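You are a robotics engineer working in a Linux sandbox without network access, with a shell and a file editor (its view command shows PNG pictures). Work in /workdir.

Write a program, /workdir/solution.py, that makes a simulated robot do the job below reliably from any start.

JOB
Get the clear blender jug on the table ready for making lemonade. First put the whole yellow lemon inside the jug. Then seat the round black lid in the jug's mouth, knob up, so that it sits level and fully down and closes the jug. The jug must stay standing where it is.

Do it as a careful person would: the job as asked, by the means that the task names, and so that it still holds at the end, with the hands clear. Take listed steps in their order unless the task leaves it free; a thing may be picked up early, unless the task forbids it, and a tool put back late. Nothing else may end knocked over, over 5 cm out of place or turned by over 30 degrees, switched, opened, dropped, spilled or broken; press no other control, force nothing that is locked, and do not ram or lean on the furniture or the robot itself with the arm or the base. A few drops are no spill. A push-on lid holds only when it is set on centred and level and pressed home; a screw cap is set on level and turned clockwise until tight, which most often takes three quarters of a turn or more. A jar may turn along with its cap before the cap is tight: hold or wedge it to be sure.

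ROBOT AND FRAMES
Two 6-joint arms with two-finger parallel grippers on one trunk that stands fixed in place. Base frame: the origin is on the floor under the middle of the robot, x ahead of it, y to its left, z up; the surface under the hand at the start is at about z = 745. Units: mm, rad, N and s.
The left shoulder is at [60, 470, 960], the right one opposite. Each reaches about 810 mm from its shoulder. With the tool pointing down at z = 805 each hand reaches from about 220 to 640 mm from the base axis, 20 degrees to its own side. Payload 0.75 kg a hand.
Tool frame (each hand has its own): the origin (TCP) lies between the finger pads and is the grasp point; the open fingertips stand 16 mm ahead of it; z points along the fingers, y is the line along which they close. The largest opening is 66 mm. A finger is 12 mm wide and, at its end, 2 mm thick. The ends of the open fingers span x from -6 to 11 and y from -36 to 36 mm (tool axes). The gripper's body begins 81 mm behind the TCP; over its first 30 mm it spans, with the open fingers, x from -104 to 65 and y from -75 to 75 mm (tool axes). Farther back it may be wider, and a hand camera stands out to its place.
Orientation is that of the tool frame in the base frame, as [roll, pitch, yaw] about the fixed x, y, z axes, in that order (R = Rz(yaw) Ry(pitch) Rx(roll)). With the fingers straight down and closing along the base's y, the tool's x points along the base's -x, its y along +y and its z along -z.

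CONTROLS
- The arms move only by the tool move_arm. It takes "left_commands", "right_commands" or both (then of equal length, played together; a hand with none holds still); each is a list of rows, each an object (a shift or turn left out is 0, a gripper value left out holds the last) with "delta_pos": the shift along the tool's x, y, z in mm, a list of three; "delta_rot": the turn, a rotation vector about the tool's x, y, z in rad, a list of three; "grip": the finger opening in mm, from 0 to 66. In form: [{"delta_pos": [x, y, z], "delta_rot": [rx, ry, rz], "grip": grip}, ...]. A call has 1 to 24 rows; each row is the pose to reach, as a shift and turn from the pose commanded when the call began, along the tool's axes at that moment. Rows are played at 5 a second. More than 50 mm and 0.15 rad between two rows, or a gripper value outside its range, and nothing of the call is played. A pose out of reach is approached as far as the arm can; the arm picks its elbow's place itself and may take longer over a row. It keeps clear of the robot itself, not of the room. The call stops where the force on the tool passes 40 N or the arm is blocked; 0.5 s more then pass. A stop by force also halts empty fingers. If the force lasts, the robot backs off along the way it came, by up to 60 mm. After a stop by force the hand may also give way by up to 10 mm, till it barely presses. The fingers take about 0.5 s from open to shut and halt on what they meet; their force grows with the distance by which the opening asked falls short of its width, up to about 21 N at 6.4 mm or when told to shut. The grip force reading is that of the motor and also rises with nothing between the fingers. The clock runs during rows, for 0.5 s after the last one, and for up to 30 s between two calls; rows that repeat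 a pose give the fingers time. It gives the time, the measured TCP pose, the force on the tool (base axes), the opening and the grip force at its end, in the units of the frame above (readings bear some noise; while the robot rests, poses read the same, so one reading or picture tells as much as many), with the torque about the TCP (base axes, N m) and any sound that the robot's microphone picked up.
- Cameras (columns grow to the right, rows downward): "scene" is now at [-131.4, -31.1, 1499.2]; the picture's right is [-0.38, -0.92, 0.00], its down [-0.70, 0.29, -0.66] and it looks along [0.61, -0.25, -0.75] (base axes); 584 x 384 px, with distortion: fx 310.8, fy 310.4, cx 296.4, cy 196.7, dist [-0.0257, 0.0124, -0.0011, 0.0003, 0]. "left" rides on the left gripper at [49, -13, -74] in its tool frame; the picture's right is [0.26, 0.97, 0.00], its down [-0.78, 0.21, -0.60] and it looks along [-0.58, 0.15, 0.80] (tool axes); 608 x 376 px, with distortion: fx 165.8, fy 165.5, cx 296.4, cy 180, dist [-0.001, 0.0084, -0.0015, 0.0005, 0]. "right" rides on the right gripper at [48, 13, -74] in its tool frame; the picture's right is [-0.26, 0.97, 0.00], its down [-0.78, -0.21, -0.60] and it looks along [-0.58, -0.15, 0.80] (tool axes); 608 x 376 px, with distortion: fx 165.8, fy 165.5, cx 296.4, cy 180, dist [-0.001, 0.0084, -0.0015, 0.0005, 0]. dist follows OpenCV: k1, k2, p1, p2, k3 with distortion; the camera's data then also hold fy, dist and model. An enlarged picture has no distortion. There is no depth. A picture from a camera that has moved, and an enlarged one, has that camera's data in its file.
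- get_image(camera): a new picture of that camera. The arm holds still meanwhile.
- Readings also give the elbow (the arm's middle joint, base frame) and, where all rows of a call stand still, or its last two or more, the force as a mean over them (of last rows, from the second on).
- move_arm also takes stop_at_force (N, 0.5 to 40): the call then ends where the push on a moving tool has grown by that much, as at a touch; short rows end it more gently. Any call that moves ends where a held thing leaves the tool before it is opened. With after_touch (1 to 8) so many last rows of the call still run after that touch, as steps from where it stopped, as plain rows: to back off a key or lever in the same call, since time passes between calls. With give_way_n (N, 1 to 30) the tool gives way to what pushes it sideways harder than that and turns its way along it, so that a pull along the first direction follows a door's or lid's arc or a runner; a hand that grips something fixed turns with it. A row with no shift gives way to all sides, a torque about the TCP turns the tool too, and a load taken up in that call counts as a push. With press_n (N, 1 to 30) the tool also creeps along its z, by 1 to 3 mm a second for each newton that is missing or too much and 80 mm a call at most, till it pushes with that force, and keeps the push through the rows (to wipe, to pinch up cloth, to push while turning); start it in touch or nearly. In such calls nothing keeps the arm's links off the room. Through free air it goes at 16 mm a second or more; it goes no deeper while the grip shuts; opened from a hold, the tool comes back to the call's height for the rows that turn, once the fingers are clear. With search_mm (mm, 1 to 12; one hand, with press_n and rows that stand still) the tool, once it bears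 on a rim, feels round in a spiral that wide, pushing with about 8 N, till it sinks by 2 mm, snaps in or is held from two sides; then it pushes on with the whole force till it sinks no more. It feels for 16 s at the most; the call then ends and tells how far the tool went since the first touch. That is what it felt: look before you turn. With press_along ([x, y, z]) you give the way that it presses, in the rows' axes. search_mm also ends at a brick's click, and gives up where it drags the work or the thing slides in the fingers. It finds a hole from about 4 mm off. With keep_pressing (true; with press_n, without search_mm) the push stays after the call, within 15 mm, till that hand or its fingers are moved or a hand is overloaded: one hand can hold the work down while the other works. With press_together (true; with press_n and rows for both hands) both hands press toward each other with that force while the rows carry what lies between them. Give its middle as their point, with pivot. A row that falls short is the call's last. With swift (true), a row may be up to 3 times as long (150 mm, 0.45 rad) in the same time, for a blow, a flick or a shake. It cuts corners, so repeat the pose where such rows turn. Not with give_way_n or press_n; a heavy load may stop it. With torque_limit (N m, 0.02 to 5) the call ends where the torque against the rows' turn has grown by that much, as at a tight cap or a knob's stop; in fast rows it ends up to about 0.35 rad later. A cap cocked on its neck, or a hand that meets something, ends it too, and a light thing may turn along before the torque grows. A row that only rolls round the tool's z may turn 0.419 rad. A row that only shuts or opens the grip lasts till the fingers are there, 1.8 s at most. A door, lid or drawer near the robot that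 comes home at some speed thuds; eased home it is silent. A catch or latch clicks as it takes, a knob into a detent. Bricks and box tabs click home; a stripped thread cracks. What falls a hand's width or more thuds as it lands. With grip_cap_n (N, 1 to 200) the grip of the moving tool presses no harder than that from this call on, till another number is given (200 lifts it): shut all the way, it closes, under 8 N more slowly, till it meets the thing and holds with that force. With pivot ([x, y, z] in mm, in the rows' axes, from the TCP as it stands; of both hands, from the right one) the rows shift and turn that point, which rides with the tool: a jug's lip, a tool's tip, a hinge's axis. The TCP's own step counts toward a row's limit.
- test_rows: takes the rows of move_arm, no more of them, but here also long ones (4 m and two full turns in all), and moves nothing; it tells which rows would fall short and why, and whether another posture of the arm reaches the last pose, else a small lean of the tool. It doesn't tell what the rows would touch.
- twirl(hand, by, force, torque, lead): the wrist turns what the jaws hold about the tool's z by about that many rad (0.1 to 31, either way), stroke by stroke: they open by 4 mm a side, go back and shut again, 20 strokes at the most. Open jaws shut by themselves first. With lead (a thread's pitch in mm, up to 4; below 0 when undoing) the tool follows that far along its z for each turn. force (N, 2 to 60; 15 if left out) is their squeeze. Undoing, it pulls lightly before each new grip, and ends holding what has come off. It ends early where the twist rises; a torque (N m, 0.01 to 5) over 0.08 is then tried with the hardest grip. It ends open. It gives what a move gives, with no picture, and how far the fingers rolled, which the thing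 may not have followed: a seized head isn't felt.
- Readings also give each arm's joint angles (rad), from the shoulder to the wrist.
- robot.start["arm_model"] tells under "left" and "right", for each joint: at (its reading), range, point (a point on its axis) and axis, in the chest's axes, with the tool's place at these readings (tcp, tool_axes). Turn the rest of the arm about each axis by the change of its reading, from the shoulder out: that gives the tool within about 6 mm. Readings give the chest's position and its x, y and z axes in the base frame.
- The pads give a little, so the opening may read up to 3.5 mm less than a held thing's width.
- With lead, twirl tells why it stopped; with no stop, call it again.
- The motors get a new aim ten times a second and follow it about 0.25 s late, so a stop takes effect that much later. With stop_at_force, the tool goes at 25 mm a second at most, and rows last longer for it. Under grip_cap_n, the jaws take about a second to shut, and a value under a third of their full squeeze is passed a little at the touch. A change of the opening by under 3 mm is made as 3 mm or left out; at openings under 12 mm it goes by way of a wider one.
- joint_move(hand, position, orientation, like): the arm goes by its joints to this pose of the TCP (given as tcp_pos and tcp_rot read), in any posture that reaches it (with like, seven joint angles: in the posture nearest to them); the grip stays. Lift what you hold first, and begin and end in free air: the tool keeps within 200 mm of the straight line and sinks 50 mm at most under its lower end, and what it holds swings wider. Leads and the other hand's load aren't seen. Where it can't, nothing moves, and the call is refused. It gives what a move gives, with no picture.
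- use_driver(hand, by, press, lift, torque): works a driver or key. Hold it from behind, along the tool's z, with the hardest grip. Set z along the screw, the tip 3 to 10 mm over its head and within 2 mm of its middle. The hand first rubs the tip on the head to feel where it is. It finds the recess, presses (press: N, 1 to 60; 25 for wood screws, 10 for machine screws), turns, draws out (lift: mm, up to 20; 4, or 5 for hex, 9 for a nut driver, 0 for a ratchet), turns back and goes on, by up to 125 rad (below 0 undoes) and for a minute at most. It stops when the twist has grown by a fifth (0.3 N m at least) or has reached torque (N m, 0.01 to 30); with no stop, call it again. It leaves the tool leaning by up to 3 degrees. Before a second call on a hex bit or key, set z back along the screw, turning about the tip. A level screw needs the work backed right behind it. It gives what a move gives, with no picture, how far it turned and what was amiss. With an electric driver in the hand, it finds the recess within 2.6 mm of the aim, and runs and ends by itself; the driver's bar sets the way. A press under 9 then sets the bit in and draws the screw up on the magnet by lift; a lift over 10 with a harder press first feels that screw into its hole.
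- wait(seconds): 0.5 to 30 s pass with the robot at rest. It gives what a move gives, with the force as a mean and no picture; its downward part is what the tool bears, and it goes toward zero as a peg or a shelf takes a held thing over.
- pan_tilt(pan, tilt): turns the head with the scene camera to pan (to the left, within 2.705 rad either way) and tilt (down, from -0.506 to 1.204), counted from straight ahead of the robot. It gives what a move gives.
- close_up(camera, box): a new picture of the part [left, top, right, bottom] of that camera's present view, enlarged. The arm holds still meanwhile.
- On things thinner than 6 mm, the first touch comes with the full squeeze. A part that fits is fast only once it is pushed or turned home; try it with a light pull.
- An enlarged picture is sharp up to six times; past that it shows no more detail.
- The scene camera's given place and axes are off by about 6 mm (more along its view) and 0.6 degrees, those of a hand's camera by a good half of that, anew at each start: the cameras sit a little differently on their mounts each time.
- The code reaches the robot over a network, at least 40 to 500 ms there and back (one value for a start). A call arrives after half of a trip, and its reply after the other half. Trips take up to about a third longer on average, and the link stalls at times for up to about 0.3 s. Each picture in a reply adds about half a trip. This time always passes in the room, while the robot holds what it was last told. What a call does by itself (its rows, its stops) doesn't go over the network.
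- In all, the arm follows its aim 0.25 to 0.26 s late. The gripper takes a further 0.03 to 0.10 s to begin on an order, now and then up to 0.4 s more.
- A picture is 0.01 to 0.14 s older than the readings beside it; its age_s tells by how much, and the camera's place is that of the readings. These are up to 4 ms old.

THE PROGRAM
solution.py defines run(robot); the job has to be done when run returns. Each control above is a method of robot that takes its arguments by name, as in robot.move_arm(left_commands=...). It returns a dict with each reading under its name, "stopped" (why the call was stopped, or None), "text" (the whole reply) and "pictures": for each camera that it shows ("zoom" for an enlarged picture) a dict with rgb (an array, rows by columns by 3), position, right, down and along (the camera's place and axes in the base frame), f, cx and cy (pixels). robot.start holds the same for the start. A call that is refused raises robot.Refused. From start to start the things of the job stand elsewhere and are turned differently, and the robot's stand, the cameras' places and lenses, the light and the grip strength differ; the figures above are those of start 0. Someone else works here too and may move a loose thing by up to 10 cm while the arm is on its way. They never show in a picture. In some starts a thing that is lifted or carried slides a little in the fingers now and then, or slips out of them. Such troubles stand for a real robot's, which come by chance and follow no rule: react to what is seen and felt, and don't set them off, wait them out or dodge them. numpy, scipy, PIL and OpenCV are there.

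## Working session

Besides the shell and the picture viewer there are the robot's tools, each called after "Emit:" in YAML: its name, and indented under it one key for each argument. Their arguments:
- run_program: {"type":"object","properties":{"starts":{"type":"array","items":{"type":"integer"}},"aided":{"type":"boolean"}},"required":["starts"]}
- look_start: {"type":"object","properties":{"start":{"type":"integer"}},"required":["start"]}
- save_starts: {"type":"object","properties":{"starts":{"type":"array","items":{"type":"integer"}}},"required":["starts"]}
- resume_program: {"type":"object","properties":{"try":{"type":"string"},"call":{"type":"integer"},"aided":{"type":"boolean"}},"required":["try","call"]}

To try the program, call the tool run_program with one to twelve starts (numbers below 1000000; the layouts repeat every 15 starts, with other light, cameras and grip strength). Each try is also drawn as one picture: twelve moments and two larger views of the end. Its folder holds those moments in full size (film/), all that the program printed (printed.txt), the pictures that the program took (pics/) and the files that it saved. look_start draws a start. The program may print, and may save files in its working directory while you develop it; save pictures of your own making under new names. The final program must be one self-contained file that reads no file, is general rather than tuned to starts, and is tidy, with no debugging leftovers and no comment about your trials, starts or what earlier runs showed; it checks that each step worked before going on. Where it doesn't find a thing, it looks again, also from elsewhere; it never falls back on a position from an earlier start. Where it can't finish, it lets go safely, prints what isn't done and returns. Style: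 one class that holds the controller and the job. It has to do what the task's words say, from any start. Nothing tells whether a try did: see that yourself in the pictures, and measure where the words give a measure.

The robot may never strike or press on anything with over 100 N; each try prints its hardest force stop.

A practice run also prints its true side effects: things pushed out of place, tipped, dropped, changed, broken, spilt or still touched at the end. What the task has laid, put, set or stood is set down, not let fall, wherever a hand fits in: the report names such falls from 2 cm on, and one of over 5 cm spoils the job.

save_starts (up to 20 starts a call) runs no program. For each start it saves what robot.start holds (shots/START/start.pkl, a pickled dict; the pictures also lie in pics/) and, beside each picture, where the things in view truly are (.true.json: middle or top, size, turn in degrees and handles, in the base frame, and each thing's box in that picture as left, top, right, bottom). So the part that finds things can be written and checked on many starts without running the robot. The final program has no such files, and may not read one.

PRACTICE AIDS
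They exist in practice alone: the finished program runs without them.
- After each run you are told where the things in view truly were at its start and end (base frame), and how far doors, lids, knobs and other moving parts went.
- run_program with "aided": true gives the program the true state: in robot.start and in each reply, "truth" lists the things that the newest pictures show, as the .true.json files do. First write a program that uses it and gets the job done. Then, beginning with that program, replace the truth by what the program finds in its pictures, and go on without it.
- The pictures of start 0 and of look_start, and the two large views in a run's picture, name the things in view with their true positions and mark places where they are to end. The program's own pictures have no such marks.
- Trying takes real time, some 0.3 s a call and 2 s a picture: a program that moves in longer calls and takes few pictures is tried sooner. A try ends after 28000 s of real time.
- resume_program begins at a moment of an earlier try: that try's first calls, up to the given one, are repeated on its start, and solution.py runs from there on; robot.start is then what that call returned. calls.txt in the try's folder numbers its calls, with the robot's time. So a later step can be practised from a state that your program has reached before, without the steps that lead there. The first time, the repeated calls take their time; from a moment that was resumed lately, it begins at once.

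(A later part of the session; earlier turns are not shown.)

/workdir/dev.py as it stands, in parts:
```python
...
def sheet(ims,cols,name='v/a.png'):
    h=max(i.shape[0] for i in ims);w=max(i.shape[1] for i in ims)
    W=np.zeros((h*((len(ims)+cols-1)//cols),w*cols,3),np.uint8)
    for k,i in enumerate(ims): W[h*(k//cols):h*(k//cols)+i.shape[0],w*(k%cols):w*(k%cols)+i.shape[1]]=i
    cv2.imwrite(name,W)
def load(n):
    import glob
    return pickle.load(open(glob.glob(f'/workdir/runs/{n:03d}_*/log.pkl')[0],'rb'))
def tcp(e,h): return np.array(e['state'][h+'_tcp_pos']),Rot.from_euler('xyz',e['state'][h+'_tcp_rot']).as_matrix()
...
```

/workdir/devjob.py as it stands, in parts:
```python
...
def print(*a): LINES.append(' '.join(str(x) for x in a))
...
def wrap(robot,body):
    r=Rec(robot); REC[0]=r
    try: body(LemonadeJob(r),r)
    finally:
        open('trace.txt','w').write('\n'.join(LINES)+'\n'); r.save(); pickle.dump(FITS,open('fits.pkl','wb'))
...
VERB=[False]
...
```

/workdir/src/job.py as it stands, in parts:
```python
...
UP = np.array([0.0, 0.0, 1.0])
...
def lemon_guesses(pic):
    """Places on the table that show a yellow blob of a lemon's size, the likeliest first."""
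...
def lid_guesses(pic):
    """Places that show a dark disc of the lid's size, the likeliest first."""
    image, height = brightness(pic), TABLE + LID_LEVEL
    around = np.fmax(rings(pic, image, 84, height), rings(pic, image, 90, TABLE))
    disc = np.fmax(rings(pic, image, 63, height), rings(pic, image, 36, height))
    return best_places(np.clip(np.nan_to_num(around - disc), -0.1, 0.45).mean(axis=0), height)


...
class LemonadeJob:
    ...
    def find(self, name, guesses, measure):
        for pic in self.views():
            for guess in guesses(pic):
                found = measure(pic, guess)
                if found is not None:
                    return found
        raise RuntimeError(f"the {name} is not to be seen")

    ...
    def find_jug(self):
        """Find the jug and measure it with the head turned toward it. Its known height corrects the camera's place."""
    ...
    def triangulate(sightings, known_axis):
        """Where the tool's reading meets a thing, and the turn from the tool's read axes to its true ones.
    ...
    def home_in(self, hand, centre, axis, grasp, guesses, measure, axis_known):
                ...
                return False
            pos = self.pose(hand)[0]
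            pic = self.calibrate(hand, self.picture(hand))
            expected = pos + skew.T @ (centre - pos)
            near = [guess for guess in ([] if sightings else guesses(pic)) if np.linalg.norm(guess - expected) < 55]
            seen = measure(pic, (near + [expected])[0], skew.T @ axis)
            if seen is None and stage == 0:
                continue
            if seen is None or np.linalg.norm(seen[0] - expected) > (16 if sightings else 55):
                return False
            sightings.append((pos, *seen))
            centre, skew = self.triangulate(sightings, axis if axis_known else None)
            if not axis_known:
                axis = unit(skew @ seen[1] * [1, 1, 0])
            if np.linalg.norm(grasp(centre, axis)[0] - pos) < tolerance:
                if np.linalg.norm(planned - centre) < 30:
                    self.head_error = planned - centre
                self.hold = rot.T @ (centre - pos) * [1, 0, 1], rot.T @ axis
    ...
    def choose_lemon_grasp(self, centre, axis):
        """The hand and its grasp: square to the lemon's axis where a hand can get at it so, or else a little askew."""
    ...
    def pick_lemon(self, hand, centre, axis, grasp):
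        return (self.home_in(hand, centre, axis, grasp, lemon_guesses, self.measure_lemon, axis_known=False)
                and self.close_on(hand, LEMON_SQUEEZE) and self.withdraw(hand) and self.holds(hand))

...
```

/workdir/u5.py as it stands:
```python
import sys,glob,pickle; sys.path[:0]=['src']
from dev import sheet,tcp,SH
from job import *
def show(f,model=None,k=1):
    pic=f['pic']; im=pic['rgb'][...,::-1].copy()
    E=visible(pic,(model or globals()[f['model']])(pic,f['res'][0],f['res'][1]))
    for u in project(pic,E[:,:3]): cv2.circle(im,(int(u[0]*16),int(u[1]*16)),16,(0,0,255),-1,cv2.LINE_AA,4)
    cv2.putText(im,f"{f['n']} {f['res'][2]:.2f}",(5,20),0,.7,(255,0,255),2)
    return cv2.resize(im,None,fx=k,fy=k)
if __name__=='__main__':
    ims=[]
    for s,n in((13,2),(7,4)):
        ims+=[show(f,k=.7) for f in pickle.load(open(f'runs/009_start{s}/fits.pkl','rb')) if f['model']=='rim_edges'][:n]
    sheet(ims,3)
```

View /workdir/v/a.png

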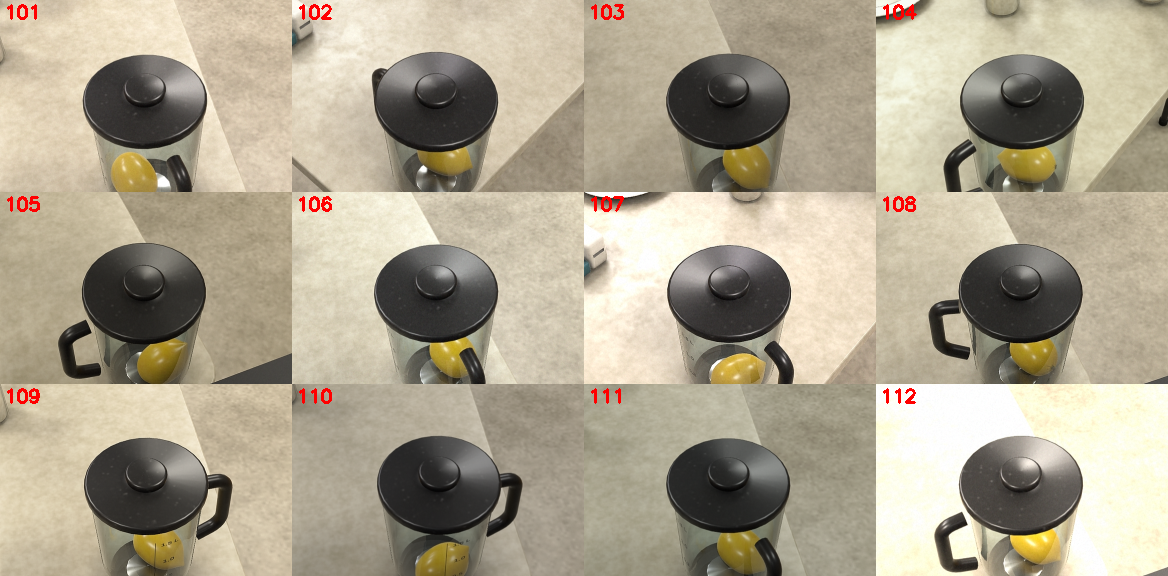

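View /workdir/runs/016_start104/film.png

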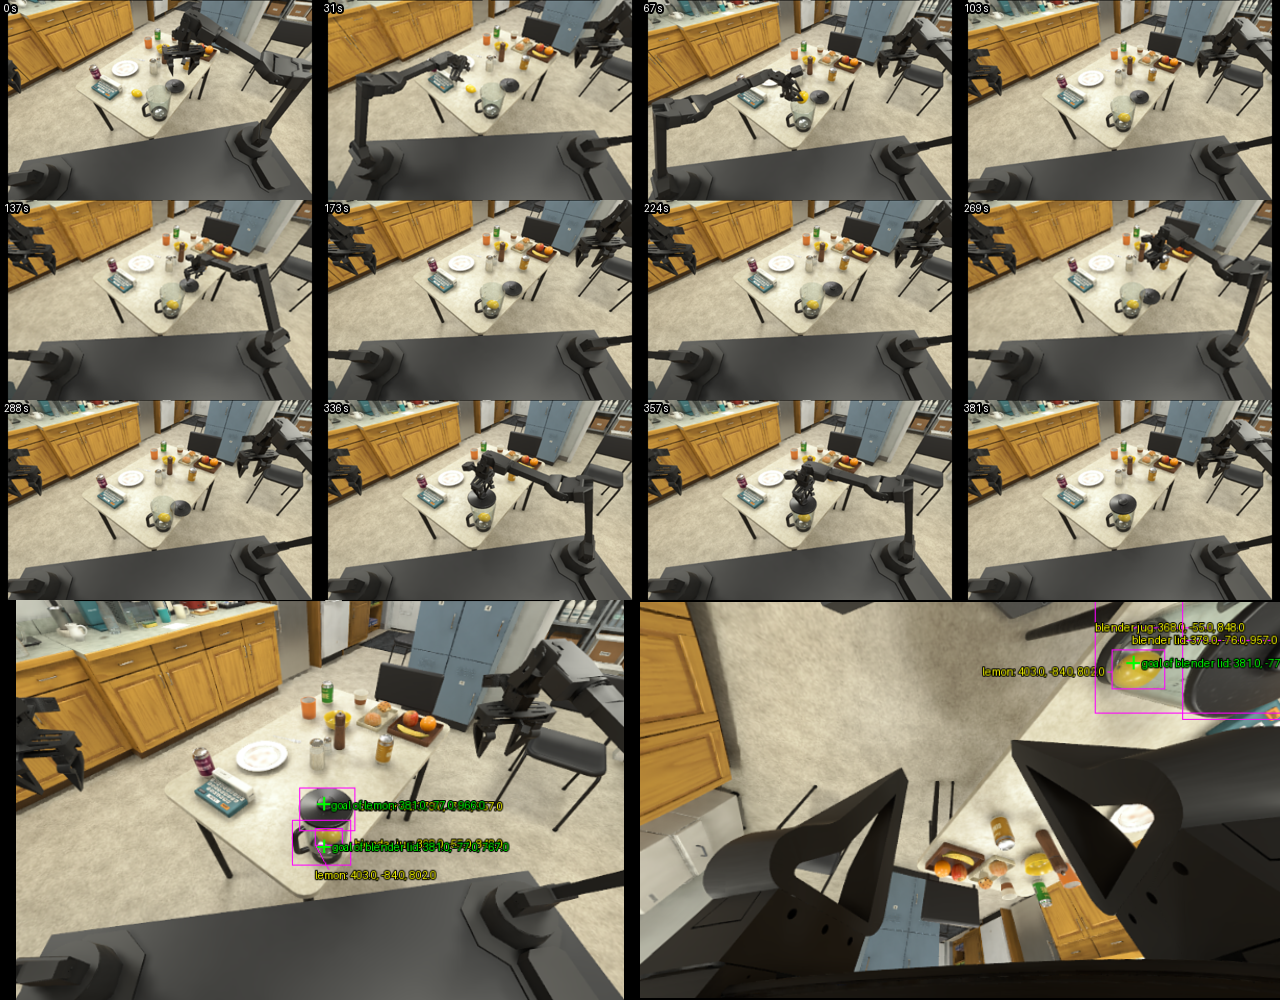

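```bash
cd /workdir && cat > seq.py <<'E'
import sys,glob,json,re,numpy as np,cv2
sys.path[:0]=['src']
from job import lid_guesses
for d in sys.argv[1:]:
    out=[]; run=[]
    for f in sorted(glob.glob(d+'/pics/*.json')):
        if 'true' in f or 'zoom' in f: continue
        j=json.load(open(f)); cam=re.search(r'_(\w+)\.json',f.split('/')[-1])[1]; n=int(f.split('/')[-1][:3])
        if n==0: continue
        if cam=='scene':
            pic={k:(np.array(v) if isinstance(v,list) else v) for k,v in j.items()}; pic['rgb']=cv2.imread(f[:-5]+'.png')[...,::-1].copy()
            if out and not out[-1].startswith('S'):
                g=lid_guesses(pic); out.append('S'+(str(np.round(g[0][:2]).astype(int).tolist()) if g else ''))
            else: out.append('S')
        else: out.append(f"{cam[0]}{j['position'][2]:.0f}")
    print(d.split('_')[-1],re.sub(r'( S)+(?= )',lambda m:' S*%d'%(len(m[0])//2),' '+' '.join(out)+' '))
E
python3 seq.py runs/016_start1{02,04,10,12,11}
```

```text
start102  S*4 l1096 l1002 l907 l885 l863 l842 l1082 S[648, -176] S*9 r1076 r999 r909 r884 r863 r844 S[636, -188] S*4 r1081 r1004 r917 r888 r867 r847 S[736, -152] S*5 
start104  S*4 l1102 l1019 l921 l902 l882 l861 l1046 S[616, -240] S*9 r1093 r1015 r925 r901 r880 r858 S[576, -252] S*4 r1099 r1022 r940 r910 r885 r864 S[572, -256] S*4 r1103 r1021 r939 r911 r886 r865 S[496, -220] S*4 r1100 r1023 r938 r908 r886 r865 S[608, -148] S*5 
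start110  S*4 l1104 l1017 l920 l892 l868 l846 l1055 S[624, -56] S*9 r1056 r968 r876 r853 S[624, 32] S*4 l1049 l960 l865 l839 l824 l809 S[532, -108] S*5 
start112  S*4 r1112 r1020 r915 r897 r875 r853 r1108 S[768, -524] S*9 r1068 r986 r894 r869 S[744, -164] S*4 r1056 r973 r880 r857 r839 r822 S[680, -196] S*4 r1063 r980 r891 r864 r845 r827 S[612, -416] S*5 
start111  S*4 r1083 r995 r898 r876 r854 r833 r1106 S[384, -128] S*9 r1060 r972 r879 r857 r837 r821 S[752, -336] S*5 
```

Emit:
run_program:
  starts: [113,114,115]

```text
start 113: the program ran to its end; ended at 147 s after 141 calls; force stops 0; side effects: none; picture: runs/017_start113/film.png
truly, at the start (base frame, mm): lemon middle [384.0, -17.0, 773.0], turned -4.0 degrees; blender jug middle [298.0, -208.0, 848.0], turned 155.0 degrees; blender lid middle [654.0, -193.0, 764.0], turned -52.0 degrees; empty cherry can middle [380.0, 400.0, 806.0], turned -40.0 degrees; label maker q key middle [352.0, 325.0, 774.0], slid to -0.0 (shut 0.0, open 2.0); label maker a key middle [332.0, 315.0, 774.0], slid to -0.0 (shut 0.0, open 2.0); label maker clear key middle [288.0, 305.0, 774.0], slid to -0.0 (shut 0.0, open 2.0); label maker w key middle [352.0, 305.0, 774.0], slid to -0.0 (shut 0.0, open 2.0); label maker z key middle [312.0, 295.0, 774.0], slid to -0.0 (shut 0.0, open 2.0); label maker s key middle [332.0, 295.0, 774.0], slid to -0.0 (shut 0.0, open 2.0); label maker e key middle [352.0, 285.0, 774.0], slid to -0.0 (shut 0.0, open 2.0); label maker x key middle [312.0, 275.0, 774.0], slid to -0.0 (shut 0.0, open 2.0); label maker d key middle [332.0, 275.0, 774.0], slid to -0.0 (shut 0.0, open 2.0); label maker r key middle [352.0, 265.0, 774.0], slid to -0.0 (shut 0.0, open 2.0);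 label maker c key middle [312.0, 255.0, 774.0], slid to -0.0 (shut 0.0, open 2.0); label maker f key middle [332.0, 255.0, 774.0], slid to -0.0 (shut 0.0, open 2.0)
truly, at the end (base frame, mm): lemon middle [329.0, -243.0, 802.0], turned 33.0 degrees; blender jug middle [298.0, -208.0, 848.0], turned 155.0 degrees; blender lid middle [321.0, -216.0, 957.0], turned -33.0 degrees; empty cherry can middle [380.0, 400.0, 806.0], turned -40.0 degrees; label maker q key middle [352.0, 325.0, 774.0], slid to -0.0 (shut 0.0, open 2.0); label maker a key middle [332.0, 315.0, 774.0], slid to -0.0 (shut 0.0, open 2.0); label maker w key middle [352.0, 305.0, 774.0], slid to -0.0 (shut 0.0, open 2.0); label maker clear key middle [288.0, 305.0, 774.0], slid to -0.0 (shut 0.0, open 2.0); label maker s key middle [332.0, 295.0, 774.0], slid to -0.0 (shut 0.0, open 2.0); label maker z key middle [312.0, 295.0, 774.0], slid to -0.0 (shut 0.0, open 2.0); label maker e key middle [352.0, 285.0, 774.0], slid to -0.0 (shut 0.0, open 2.0); label maker d key middle [332.0, 275.0, 774.0], slid to -0.0 (shut 0.0, open 2.0); label maker x key middle [312.0, 275.0, 774.0], slid to -0.0 (shut 0.0, open 2.0); label maker r key middle [352.0, 265.0, 774.0], slid to -0.0 (shut 0.0, open 2.0); label maker f key middle [332.0, 255.0, 774.0], slid to -0.0 (shut 0.0, open 2.0); label maker c key middle [312.0, 255.0, 774.0], slid to -0.0 (shut 0.0, open 2.0)
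truly, parts that move: label maker q key slides from 0 (shut) to 2 (open) mm: -0 at the start, -0 to -0 on the way, -0 at the end; label maker a key slides from 0 (shut) to 2 (open) mm: -0 at the start, -0 to -0 on the way, -0 at the end; label maker clear key slides from 0 (shut) to 2 (open) mm: -0 at the start, -0 to -0 on the way, -0 at the end; label maker w key slides from 0 (shut) to 2 (open) mm: -0 at the start, -0 to -0 on the way, -0 at the end; label maker z key slides from 0 (shut) to 2 (open) mm: -0 at the start, -0 to -0 on the way, -0 at the end; label maker s key slides from 0 (shut) to 2 (open) mm: -0 at the start, -0 to -0 on the way, -0 at the end; label maker e key slides from 0 (shut) to 2 (open) mm: -0 at the start, -0 to -0 on the way, -0 at the end; label maker x key slides from 0 (shut) to 2 (open) mm: -0 at the start, -0 to -0 on the way, -0 at the end
Done: the lemon is in the jug and the lid is seated.

start 114: the program ran to its end; ended at 177 s after 176 calls; force stops 0; side effects: none; picture: runs/017_start114/film.png
truly, at the start (base frame, mm): lemon middle [524.0, 163.0, 773.0], turned -90.0 degrees; blender jug middle [359.0, -20.0, 848.0], turned 169.0 degrees; blender lid middle [552.0, -197.0, 764.0], turned -63.0 degrees
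truly, at the end (base frame, mm): lemon middle [383.0, -38.0, 805.0], turned -94.0 degrees; blender jug middle [359.0, -20.0, 848.0], turned 169.0 degrees; blender lid middle [382.0, -23.0, 957.0], turned -44.0 degrees
truly, parts that move: label maker print key slides from 0 (shut) to 2 (open) mm: -0 at the start, -0 to -0 on the way, -0 at the end; label maker l key slides from 0 (shut) to 2 (open) mm: -0 at the start, -0 to -0 on the way, -0 at the end; label maker p key slides from 0 (shut) to 2 (open) mm: -0 at the start, -0 to -0 on the way, -0 at the end; label maker m key slides from 0 (shut) to 2 (open) mm: -0 at the start, -0 to -0 on the way, -0 at the end; label maker k key slides from 0 (shut) to 2 (open) mm: -0 at the start, -0 to -0 on the way, -0 at the end; label maker o key slides from 0 (shut) to 2 (open) mm: -0 at the start, -0 to -0 on the way, -0 at the end; label maker n key slides from 0 (shut) to 2 (open) mm: -0 at the start, -0 to -0 on the way, -0 at the end; label maker i key slides from 0 (shut) to 2 (open) mm: -0 at the start, -0 to -0 on the way, -0 at the end
Done: the lemon is in the jug and the lid is seated.

start 115: the program ran to its end; ended at 319 s after 299 calls; force stops 0; side effects: none; picture: runs/017_start115/film.png
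truly, at the start (base frame, mm): lemon middle [576.0, 69.0, 773.0], turned -40.0 degrees; blender jug middle [380.0, -25.0, 848.0], turned 77.0 degrees; blender lid middle [615.0, -139.0, 764.0], turned -167.0 degrees
truly, at the end (base frame, mm): lemon middle [400.0, -50.0, 803.0], turned -99.0 degrees; blender jug middle [380.0, -25.0, 848.0], turned 77.0 degrees; blender lid middle [375.0, -48.0, 957.0], turned -146.0 degrees
truly, parts that move: label maker p key slides from 0 (shut) to 2 (open) mm: -0 at the start, -0 to -0 on the way, -0 at the end; label maker l key slides from 0 (shut) to 2 (open) mm: -0 at the start, -0 to -0 on the way, -0 at the end; label maker o key slides from 0 (shut) to 2 (open) mm: -0 at the start, -0 to -0 on the way, -0 at the end; label maker k key slides from 0 (shut) to 2 (open) mm: -0 at the start, -0 to -0 on the way, -0 at the end; label maker i key slides from 0 (shut) to 2 (open) mm: -0 at the start, -0 to -0 on the way, -0 at the end; label maker print key slides from 0 (shut) to 2 (open) mm: -0 at the start, -0 to -0 on the way, -0 at the end; label maker u key slides from 0 (shut) to 2 (open) mm: -0 at the start, -0 to -0 on the way, -0 at the end; label maker space key slides from 0 (shut) to 2 (open) mm: -0 at the start, -0 to -0 on the way, -0 at the end
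Done: the lemon is in the jug and the lid is seated.
```

```bash
cd /workdir && python3 seq.py runs/017_start11{4,5}; python3 - <<'E'
import glob,re,itertools
for d in ['runs/014_start16','runs/014_start27']+[glob.glob(f'runs/01[67]_start{s}')[0] for s in (102,104,110,112,114,115)]:
    C=[l.split() for l in open(d+'/calls.txt') if l[0].isdigit()]
    g=[(k,list(v)) for k,v in itertools.groupby(C,key=lambda c:c[-1]=='move_arm')]
    out=[]
    for i,(k,v) in enumerate(g[:-1]):
        if k and len(v)>=5 and len(g[i+1][1])>=8 and float(v[0][1])>85:
            t=[float(g[i-1][1][-1][1])]+[float(c[1]) for c in v]
            out.append(f"{len(v)}:"+' '.join('%.1f'%(b-a) for a,b in zip(t,t[1:])))
    print(d[-8:],' | '.join(out))
E
cmp solution.py runs/017_start115/solution.py && cmp solution.py runs/016_start101/solution.py && echo same
```

```text
start114  S*4 l1106 l1017 l921 l895 l871 l852 l1072 S[540, -200] S*9 r1102 r1025 r938 r913 S[596, -144] S*4 r1089 r1010 r926 r901 r878 r856 S[572, -20] S*5 
start115  S*4 l1064 l969 l860 S[616, -156] S*3 l1066 l969 l860 S[616, -156] S*3 l1065 l971 l860 S[616, -156] S*3 l1066 l971 l859 S[616, -156] S*3 l1066 l970 l858 S[612, -156] S*3 l1063 l964 l868 l846 l829 l810 l1068 S[732, -80] S*9 r1082 r1004 r916 r891 r868 r849 S[552, -100] S*6 
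_start16 8:2.2 2.6 3.6 2.5 1.5 2.5 1.5 3.1 | 7:3.0 2.3 3.4 1.5 3.1 1.6 3.7
_start27 5:2.3 1.2 3.0 1.2 3.4
start102 7:2.5 1.9 2.6 1.2 2.9 1.2 3.2
start104 8:2.8 2.2 2.8 2.9 1.5 1.8 1.5 3.1 | 7:2.8 2.2 3.3 1.5 3.1 1.5 3.0 | 9:2.9 2.1 3.1 2.3 3.3 1.5 1.5 1.7 3.1
start110 5:2.4 1.1 3.2 1.2 3.7
start112 5:2.4 1.2 3.0 1.2 3.4 | 9:5.5 1.8 4.0 2.2 2.6 1.8 2.8 1.2 3.2
start114 5:2.3 1.2 3.0 1.1 2.8
start115 5:2.3 1.3 3.2 1.2 3.6 | 5:2.3 1.3 3.2 1.2 3.7 | 5:2.3 1.2 3.2 1.3 3.6 | 10:1.8 1.2 1.8 1.2 2.5 2.2 1.2 2.0 1.2 5.2
same
```

View /workdir/runs/017_start115/film.png

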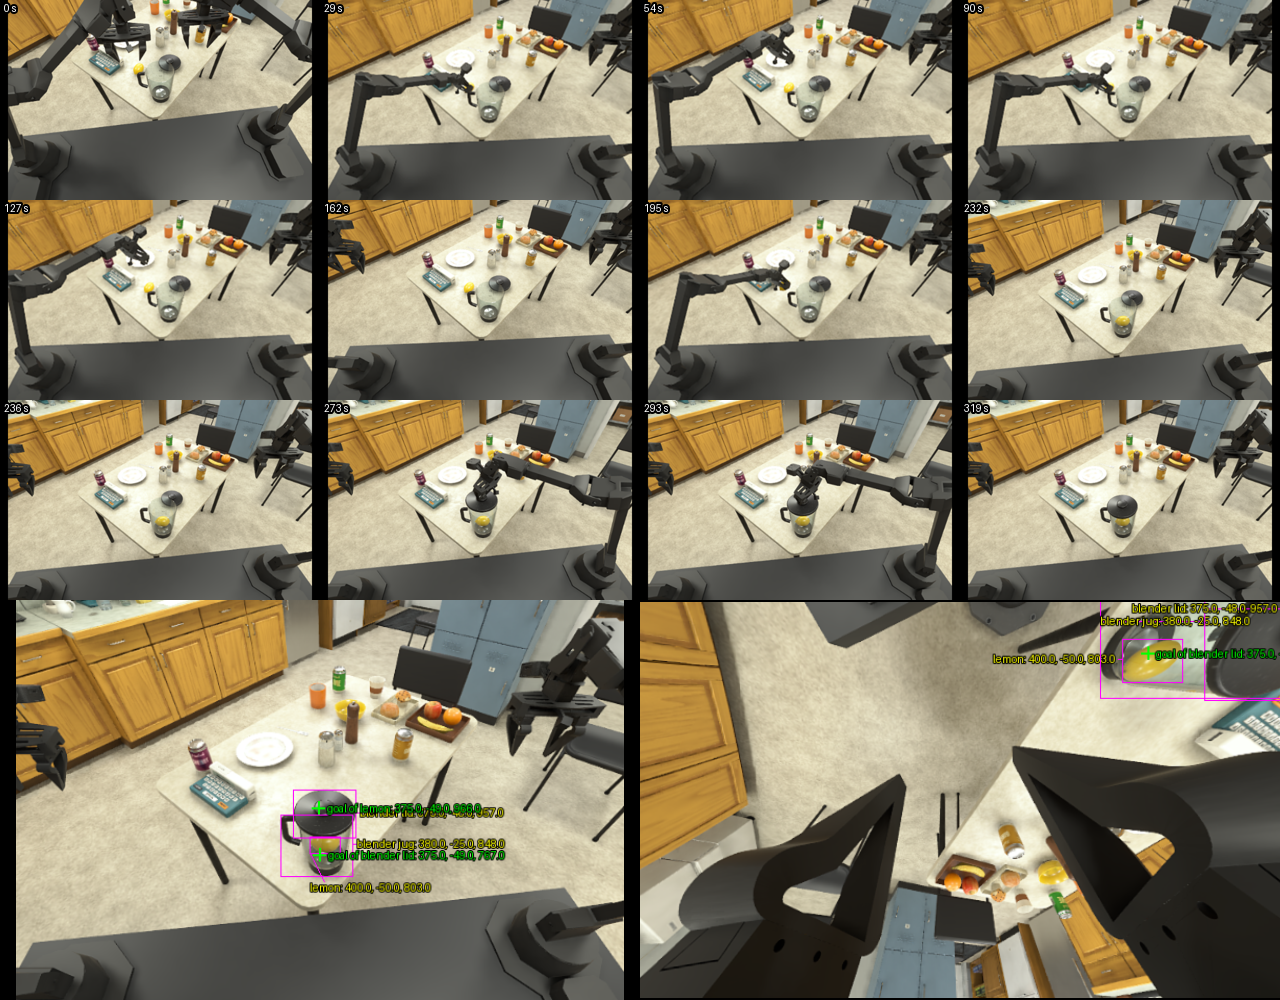

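```bash
cd /workdir && cp solution.py final_v1.py && cat > solution.py <<'E'
import sys; sys.path[:0]=['/workdir']
from devjob import *
def run(robot): wrap(robot,body)
def body(c,r):
    VERB[0]=True
    c.find_jug()
    centre, axis = c.find("lemon", lemon_guesses, c.measure_lemon)
    hand, grasp = c.choose_lemon_grasp(centre, axis)
    c.pick_lemon(hand, centre, axis, grasp)
E
```

```text
(no output)
```

Emit:
run_program:
  starts: [115]
  aided: true

```text
start 115: the program ran to its end; ended at 47 s after 44 calls; force stops 0; side effects: crisper lemon is still touched; picture: runs/018_start115/film.png
truly, at the start (base frame, mm): lemon middle [576.0, 69.0, 773.0], turned -40.0 degrees; blender jug middle [380.0, -25.0, 848.0], turned 77.0 degrees; blender lid middle [615.0, -139.0, 764.0], turned -167.0 degrees
truly, at the end (base frame, mm): lemon middle [553.0, 107.0, 1024.0], turned -36.0 degrees; blender jug middle [380.0, -25.0, 848.0], turned 77.0 degrees; blender lid middle [615.0, -139.0, 764.0], turned -167.0 degrees; label maker p key middle [634.0, 207.0, 774.0], slid to -0.0 (shut 0.0, open 2.0); label maker l key middle [627.0, 228.0, 774.0], slid to -0.0 (shut 0.0, open 2.0); label maker o key middle [648.0, 221.0, 774.0], slid to -0.0 (shut 0.0, open 2.0); label maker k key middle [641.0, 243.0, 774.0], slid to -0.0 (shut 0.0, open 2.0); label maker i key middle [663.0, 235.0, 774.0], slid to -0.0 (shut 0.0, open 2.0); label maker m key middle [627.0, 257.0, 774.0], slid to -0.0 (shut 0.0, open 2.0); label maker print key middle [603.0, 267.0, 774.0], slid to -0.0 (shut 0.0, open 2.0); label maker j key middle [655.0, 257.0, 774.0], slid to -0.0 (shut 0.0, open 2.0); label maker n key middle [641.0, 271.0, 774.0],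 slid to -0.0 (shut 0.0, open 2.0); label maker h key middle [670.0, 271.0, 774.0], slid to -0.0 (shut 0.0, open 2.0); label maker b key middle [655.0, 285.0, 774.0], slid to -0.0 (shut 0.0, open 2.0); label maker g key middle [684.0, 285.0, 774.0], slid to -0.0 (shut 0.0, open 2.0); label maker v key middle [670.0, 299.0, 774.0], slid to -0.0 (shut 0.0, open 2.0)
truly, parts that move: label maker p key slides from 0 (shut) to 2 (open) mm: -0 at the start, -0 to -0 on the way, -0 at the end; label maker l key slides from 0 (shut) to 2 (open) mm: -0 at the start, -0 to -0 on the way, -0 at the end; label maker o key slides from 0 (shut) to 2 (open) mm: -0 at the start, -0 to -0 on the way, -0 at the end; label maker k key slides from 0 (shut) to 2 (open) mm: -0 at the start, -0 to -0 on the way, -0 at the end; label maker i key slides from 0 (shut) to 2 (open) mm: -0 at the start, -0 to -0 on the way, -0 at the end; label maker print key slides from 0 (shut) to 2 (open) mm: -0 at the start, -0 to -0 on the way, -0 at the end; label maker u key slides from 0 (shut) to 2 (open) mm: -0 at the start, -0 to -0 on the way, -0 at the end; label maker space key slides from 0 (shut) to 2 (open) mm: -0 at the start, -0 to -0 on the way, -0 at the end
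```

```bash
cd /workdir && cp final_v1.py solution.py; cut -c1-170 runs/018_start115/trace.txt | head -30; python3 - <<'E'
from u5 import *
F=[f for f in pickle.load(open('runs/018_start115/fits.pkl','rb')) if f['model']=='lemon_edges' or f['model']=='fingertip_edges']
ims=[]
for n in sorted({f['n'] for f in F})[:8]:
    f=max([f for f in F if f['n']==n],key=lambda f:f['res'][2])
    if f['model']=='lemon_edges': ims.append(show(f,k=.6))
sheet(ims[:4],4)
E
```

```text
   follow [ 261.9  106.9 1136. ] -> [ 262.3  107.4 1135.6] span 561 bend 1.92 F [13.2, -20.6, 14.9]
   follow [ 330.  450. 1145.] -> [ 330.2  451.7 1142.6] span 469 bend 1.83 F [5.0, -1.2, 7.1]
   follow [ 309.4 -173.5 1136.7] -> [ 309.5 -173.3 1136.7] span 542 bend 1.88 F [7.1, 6.3, 7.0]
   follow [ 330. -450. 1145.] -> [ 330.4 -450.6 1144.3] span 470 bend 1.84 F [11.7, 2.8, 8.4]
[7] measure_jug (scene) -> ([357.6 -64.9 962.7] [-0.003  0.006  1.   ] 1.41) match 0.82 0.65 TRUE [380.0, -25.0, 848.0] y77.0 t0
[10] measure_jug (scene) -> ([356.9 -64.5 961.9] [-0.002  0.006  1.   ] 1.36) match 0.87 0.71 TRUE [380.0, -25.0, 848.0] y77.0 t0
[13] measure_lemon (scene) -> ([570.4  45.5 773.6] [ 0.813 -0.58   0.047]) match 0.71 TRUE [576.0, 69.0, 773.0] y-40.0 t0
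[13] plan_lemon ([570.4  45.5 773.6]) -> (left R)
   follow [ 330.1  452.  1141.3] -> [ 329.9  452.9 1140.4] span 467 bend 1.83 F [5.7, -0.7, 10.0]
   follow [ 541.4   70.2 1030. ] -> [ 535.6   66.5 1032.1] span 562 bend 1.01 F [-9.4, 9.3, -2.3]
[18] calibrate (left) -> left match 0.69[-1.8 -5.6  1.9]
[19] measure_lemon (left) -> ([563.2  62.6 765.2] [-0.748  0.661 -0.06 ]) match 0.92 TRUE [576.0, 69.0, 773.0] y-40.0 t0
   follow [534.3  86.8 927.1] -> [533.6  79.6 935.5] span 515 bend 0.65 F [3.2, -4.7, 7.1]
[22] calibrate (left) -> left match 0.65[-1.8 -5.6  1.9]
[23] measure_lemon (left) -> ([572.5  75.  767.5] [ 0.797 -0.602  0.045]) match 0.94 TRUE [576.0, 69.0, 773.0] y-40.0 t0
   follow [550.8 108.8 827.3] -> [549.5 104.4 831.1] span 497 bend 0.42 F [5.0, -3.2, 6.5]
[26] calibrate (left) -> left match 0.73[-1.6 -5.2  2.4]
[27] measure_lemon (left) -> ([586.5  82.4 769.8] [ 0.795 -0.586  0.157]) match 0.88 TRUE [576.0, 69.0, 773.0] y-40.0 t0
   follow [574.  101.5 810. ] -> [570.  102.4 804.5] span 522 bend 0.52 F [-20.3, 11.3, 3.7]
   follow [574.  101.5 810. ] -> [572.5 102.2 807.5] span 525 bend 0.53 F [-20.2, 11.7, 3.3]
   follow [574.  101.5 810. ] -> [573.6 102.2 808.5] span 525 bend 0.53 F [-7.9, 5.6, 3.9]
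[32] calibrate (left) -> left match 0.67[-1.6 -5.2  2.4]
[33] measure_lemon (left) -> ([588.6  79.8 772.7] [-0.795  0.597 -0.108]) match 0.90 TRUE [576.0, 69.0, 773.0] y-40.0 t0
   follow [582.7  88.2 792. ] -> [584.2  89.  792.7] span 540 bend 0.53 F [-21.1, 14.9, 3.6]
[36] calibrate (left) -> left match 0.62[-1.6 -5.2  2.4]
[37] measure_lemon (left) -> ([588.6  80.9 771.6] [-0.791  0.604 -0.098]) match 0.87 TRUE [576.0, 69.0, 773.0] y-40.0 t0
   follow [591.8  80.2 773.5] -> [591.7  81.8 772.8] span 551 bend 0.53 F [-19.7, 15.3, 5.9]
[40] calibrate (left) -> left match 0.54[-1.6 -5.2  2.4]
[41] measure_lemon (left) -> ([590.   81.5 770.5] [-0.788  0.611 -0.073]) match 0.87 TRUE [576.0, 69.0, 773.0] y-39.0 t0
[41] home_in (left) -> True
```

View /workdir/v/a.png

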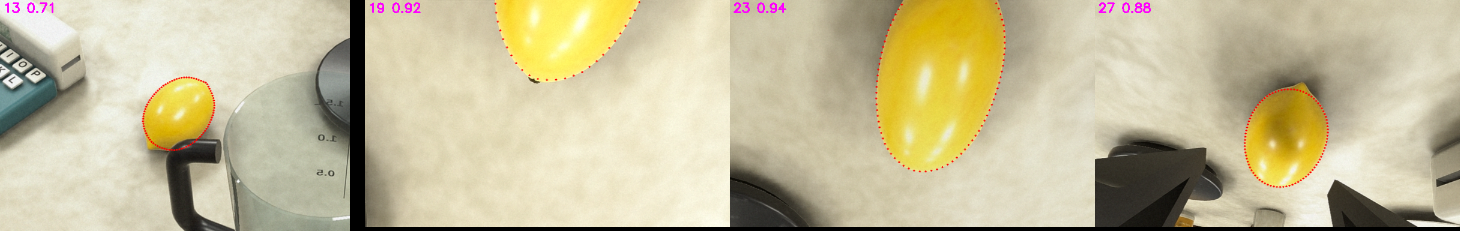

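```bash
cd /workdir && python3 - <<'E'
from u5 import *
import collections
R=collections.defaultdict(list)
for d in sorted(glob.glob('runs/010_*')+glob.glob('runs/014_*')+glob.glob('runs/018_*')):
    F=pickle.load(open(d+'/fits.pkl','rb')); L=pickle.load(open(d+'/log.pkl','rb'))
    S=[]; lastn=-99
    for n in sorted({f['n'] for f in F if f['model'] in('lemon_edges','lid_edges')}):
        f=max([f for f in F if f['n']==n],key=lambda f:f['res'][2]); cam=f['pic']['camera']
        if cam=='scene' or L[n]['state'][cam+'_opening']<63: S=[]; continue
        if f['res'][2]<.58: continue
        pos=tcp(L[n],cam)[0]; lid=f['model']=='lid_edges'
        T=np.array(L[n]['T']['blender lid' if lid else 'lemon']['centre'])
        if S and np.linalg.norm(T-T0)<3:
            c,sk=LemonadeJob.triangulate(S,UP if lid else None)
            step=np.linalg.norm(pos-S[-1][0])
            R[('lid' if lid else 'lemon','long' if step>50 else 'short')].append((round(float(np.linalg.norm(f['res'][0]-pos-sk.T@(c-pos))),1),len(S),int(step),d[5:]))
        S.append((pos,f['res'][0],f['res'][1])); T0=T
for k,v in R.items(): v.sort(); print(k,len(v),'median',v[len(v)//2][0],v[-4:])
E
python3 - <<'E'
import sys,glob,json,cv2,numpy as np
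sys.path[:0]=['/workdir/src']
from job import *
d='/workdir/runs/016_start101'
d='/workdir/runs/017_start115'
prev=None
for f in sorted(glob.glob(d+'/pics/*.json'))[:34]:
    j=json.load(open(f)); pic={k:(np.array(v) if isinstance(v,list) else v) for k,v in j.items()}
    if 'left' in f and not f.split('/')[-1].startswith('000'):
        pic['rgb']=cv2.imread(f[:-5]+'.png')[...,::-1].copy(); print(f[-14:],np.round(pic['position']),[np.round(g) for g in lemon_guesses(pic)][:1])
E
```

```text
('lemon', 'long') 38 median 4.7 [(11.1, 1, 106, '010_start12'), (13.9, 1, 91, '010_start10'), (15.1, 1, 94, '014_start25'), (15.7, 1, 97, '018_start115')]
('lemon', 'short') 58 median 0.8 [(2.3, 5, 24, '014_start15'), (3.6, 3, 34, '010_start10'), (4.0, 3, 32, '014_start25'), (4.3, 3, 33, '018_start115')]
('lid', 'long') 58 median 2.2 [(6.7, 2, 91, '014_start25'), (8.5, 2, 87, '010_start10'), (13.5, 1, 84, '014_start25'), (13.7, 1, 88, '014_start25')]
('lid', 'short') 75 median 0.9 [(2.6, 5, 21, '014_start25'), (3.1, 3, 28, '010_start10'), (3.4, 4, 20, '014_start25'), (5.2, 3, 30, '014_start25')]
/021_left.json [ 466.  111. 1064.] []
/025_left.json [470. 106. 969.] [array([571.,  67., 774.])]
/030_left.json [472. 132. 860.] [array([568.,  88., 774.])]
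/052_left.json [ 464.  111. 1066.] []
/056_left.json [470. 106. 969.] [array([571.,  66., 774.])]
/061_left.json [469. 132. 860.] [array([568.,  88., 774.])]
```

```bash
cd /workdir && python3 - <<'E'
s=open('src/job.py').read()
a="""            if seen is None or np.linalg.norm(seen[0] - expected) > (16 if sightings else 55):
"""
b="""            leeway = 10 + 0.2 * np.linalg.norm(pos - sightings[-1][0]) if sightings else 55
            if seen is None or np.linalg.norm(seen[0] - expected) > leeway:
"""
assert s.count(a)==1; open('src/job.py','w').write(s.replace(a,b))
E
cp src/job.py solution.py; cp solution.py final_v2.py; diff final_v1.py solution.py; python3 -c "import solution"
```

```text
758c758,759
<             if seen is None or np.linalg.norm(seen[0] - expected) > (16 if sightings else 55):
---
>             leeway = 10 + 0.2 * np.linalg.norm(pos - sightings[-1][0]) if sightings else 55
>             if seen is None or np.linalg.norm(seen[0] - expected) > leeway:
```

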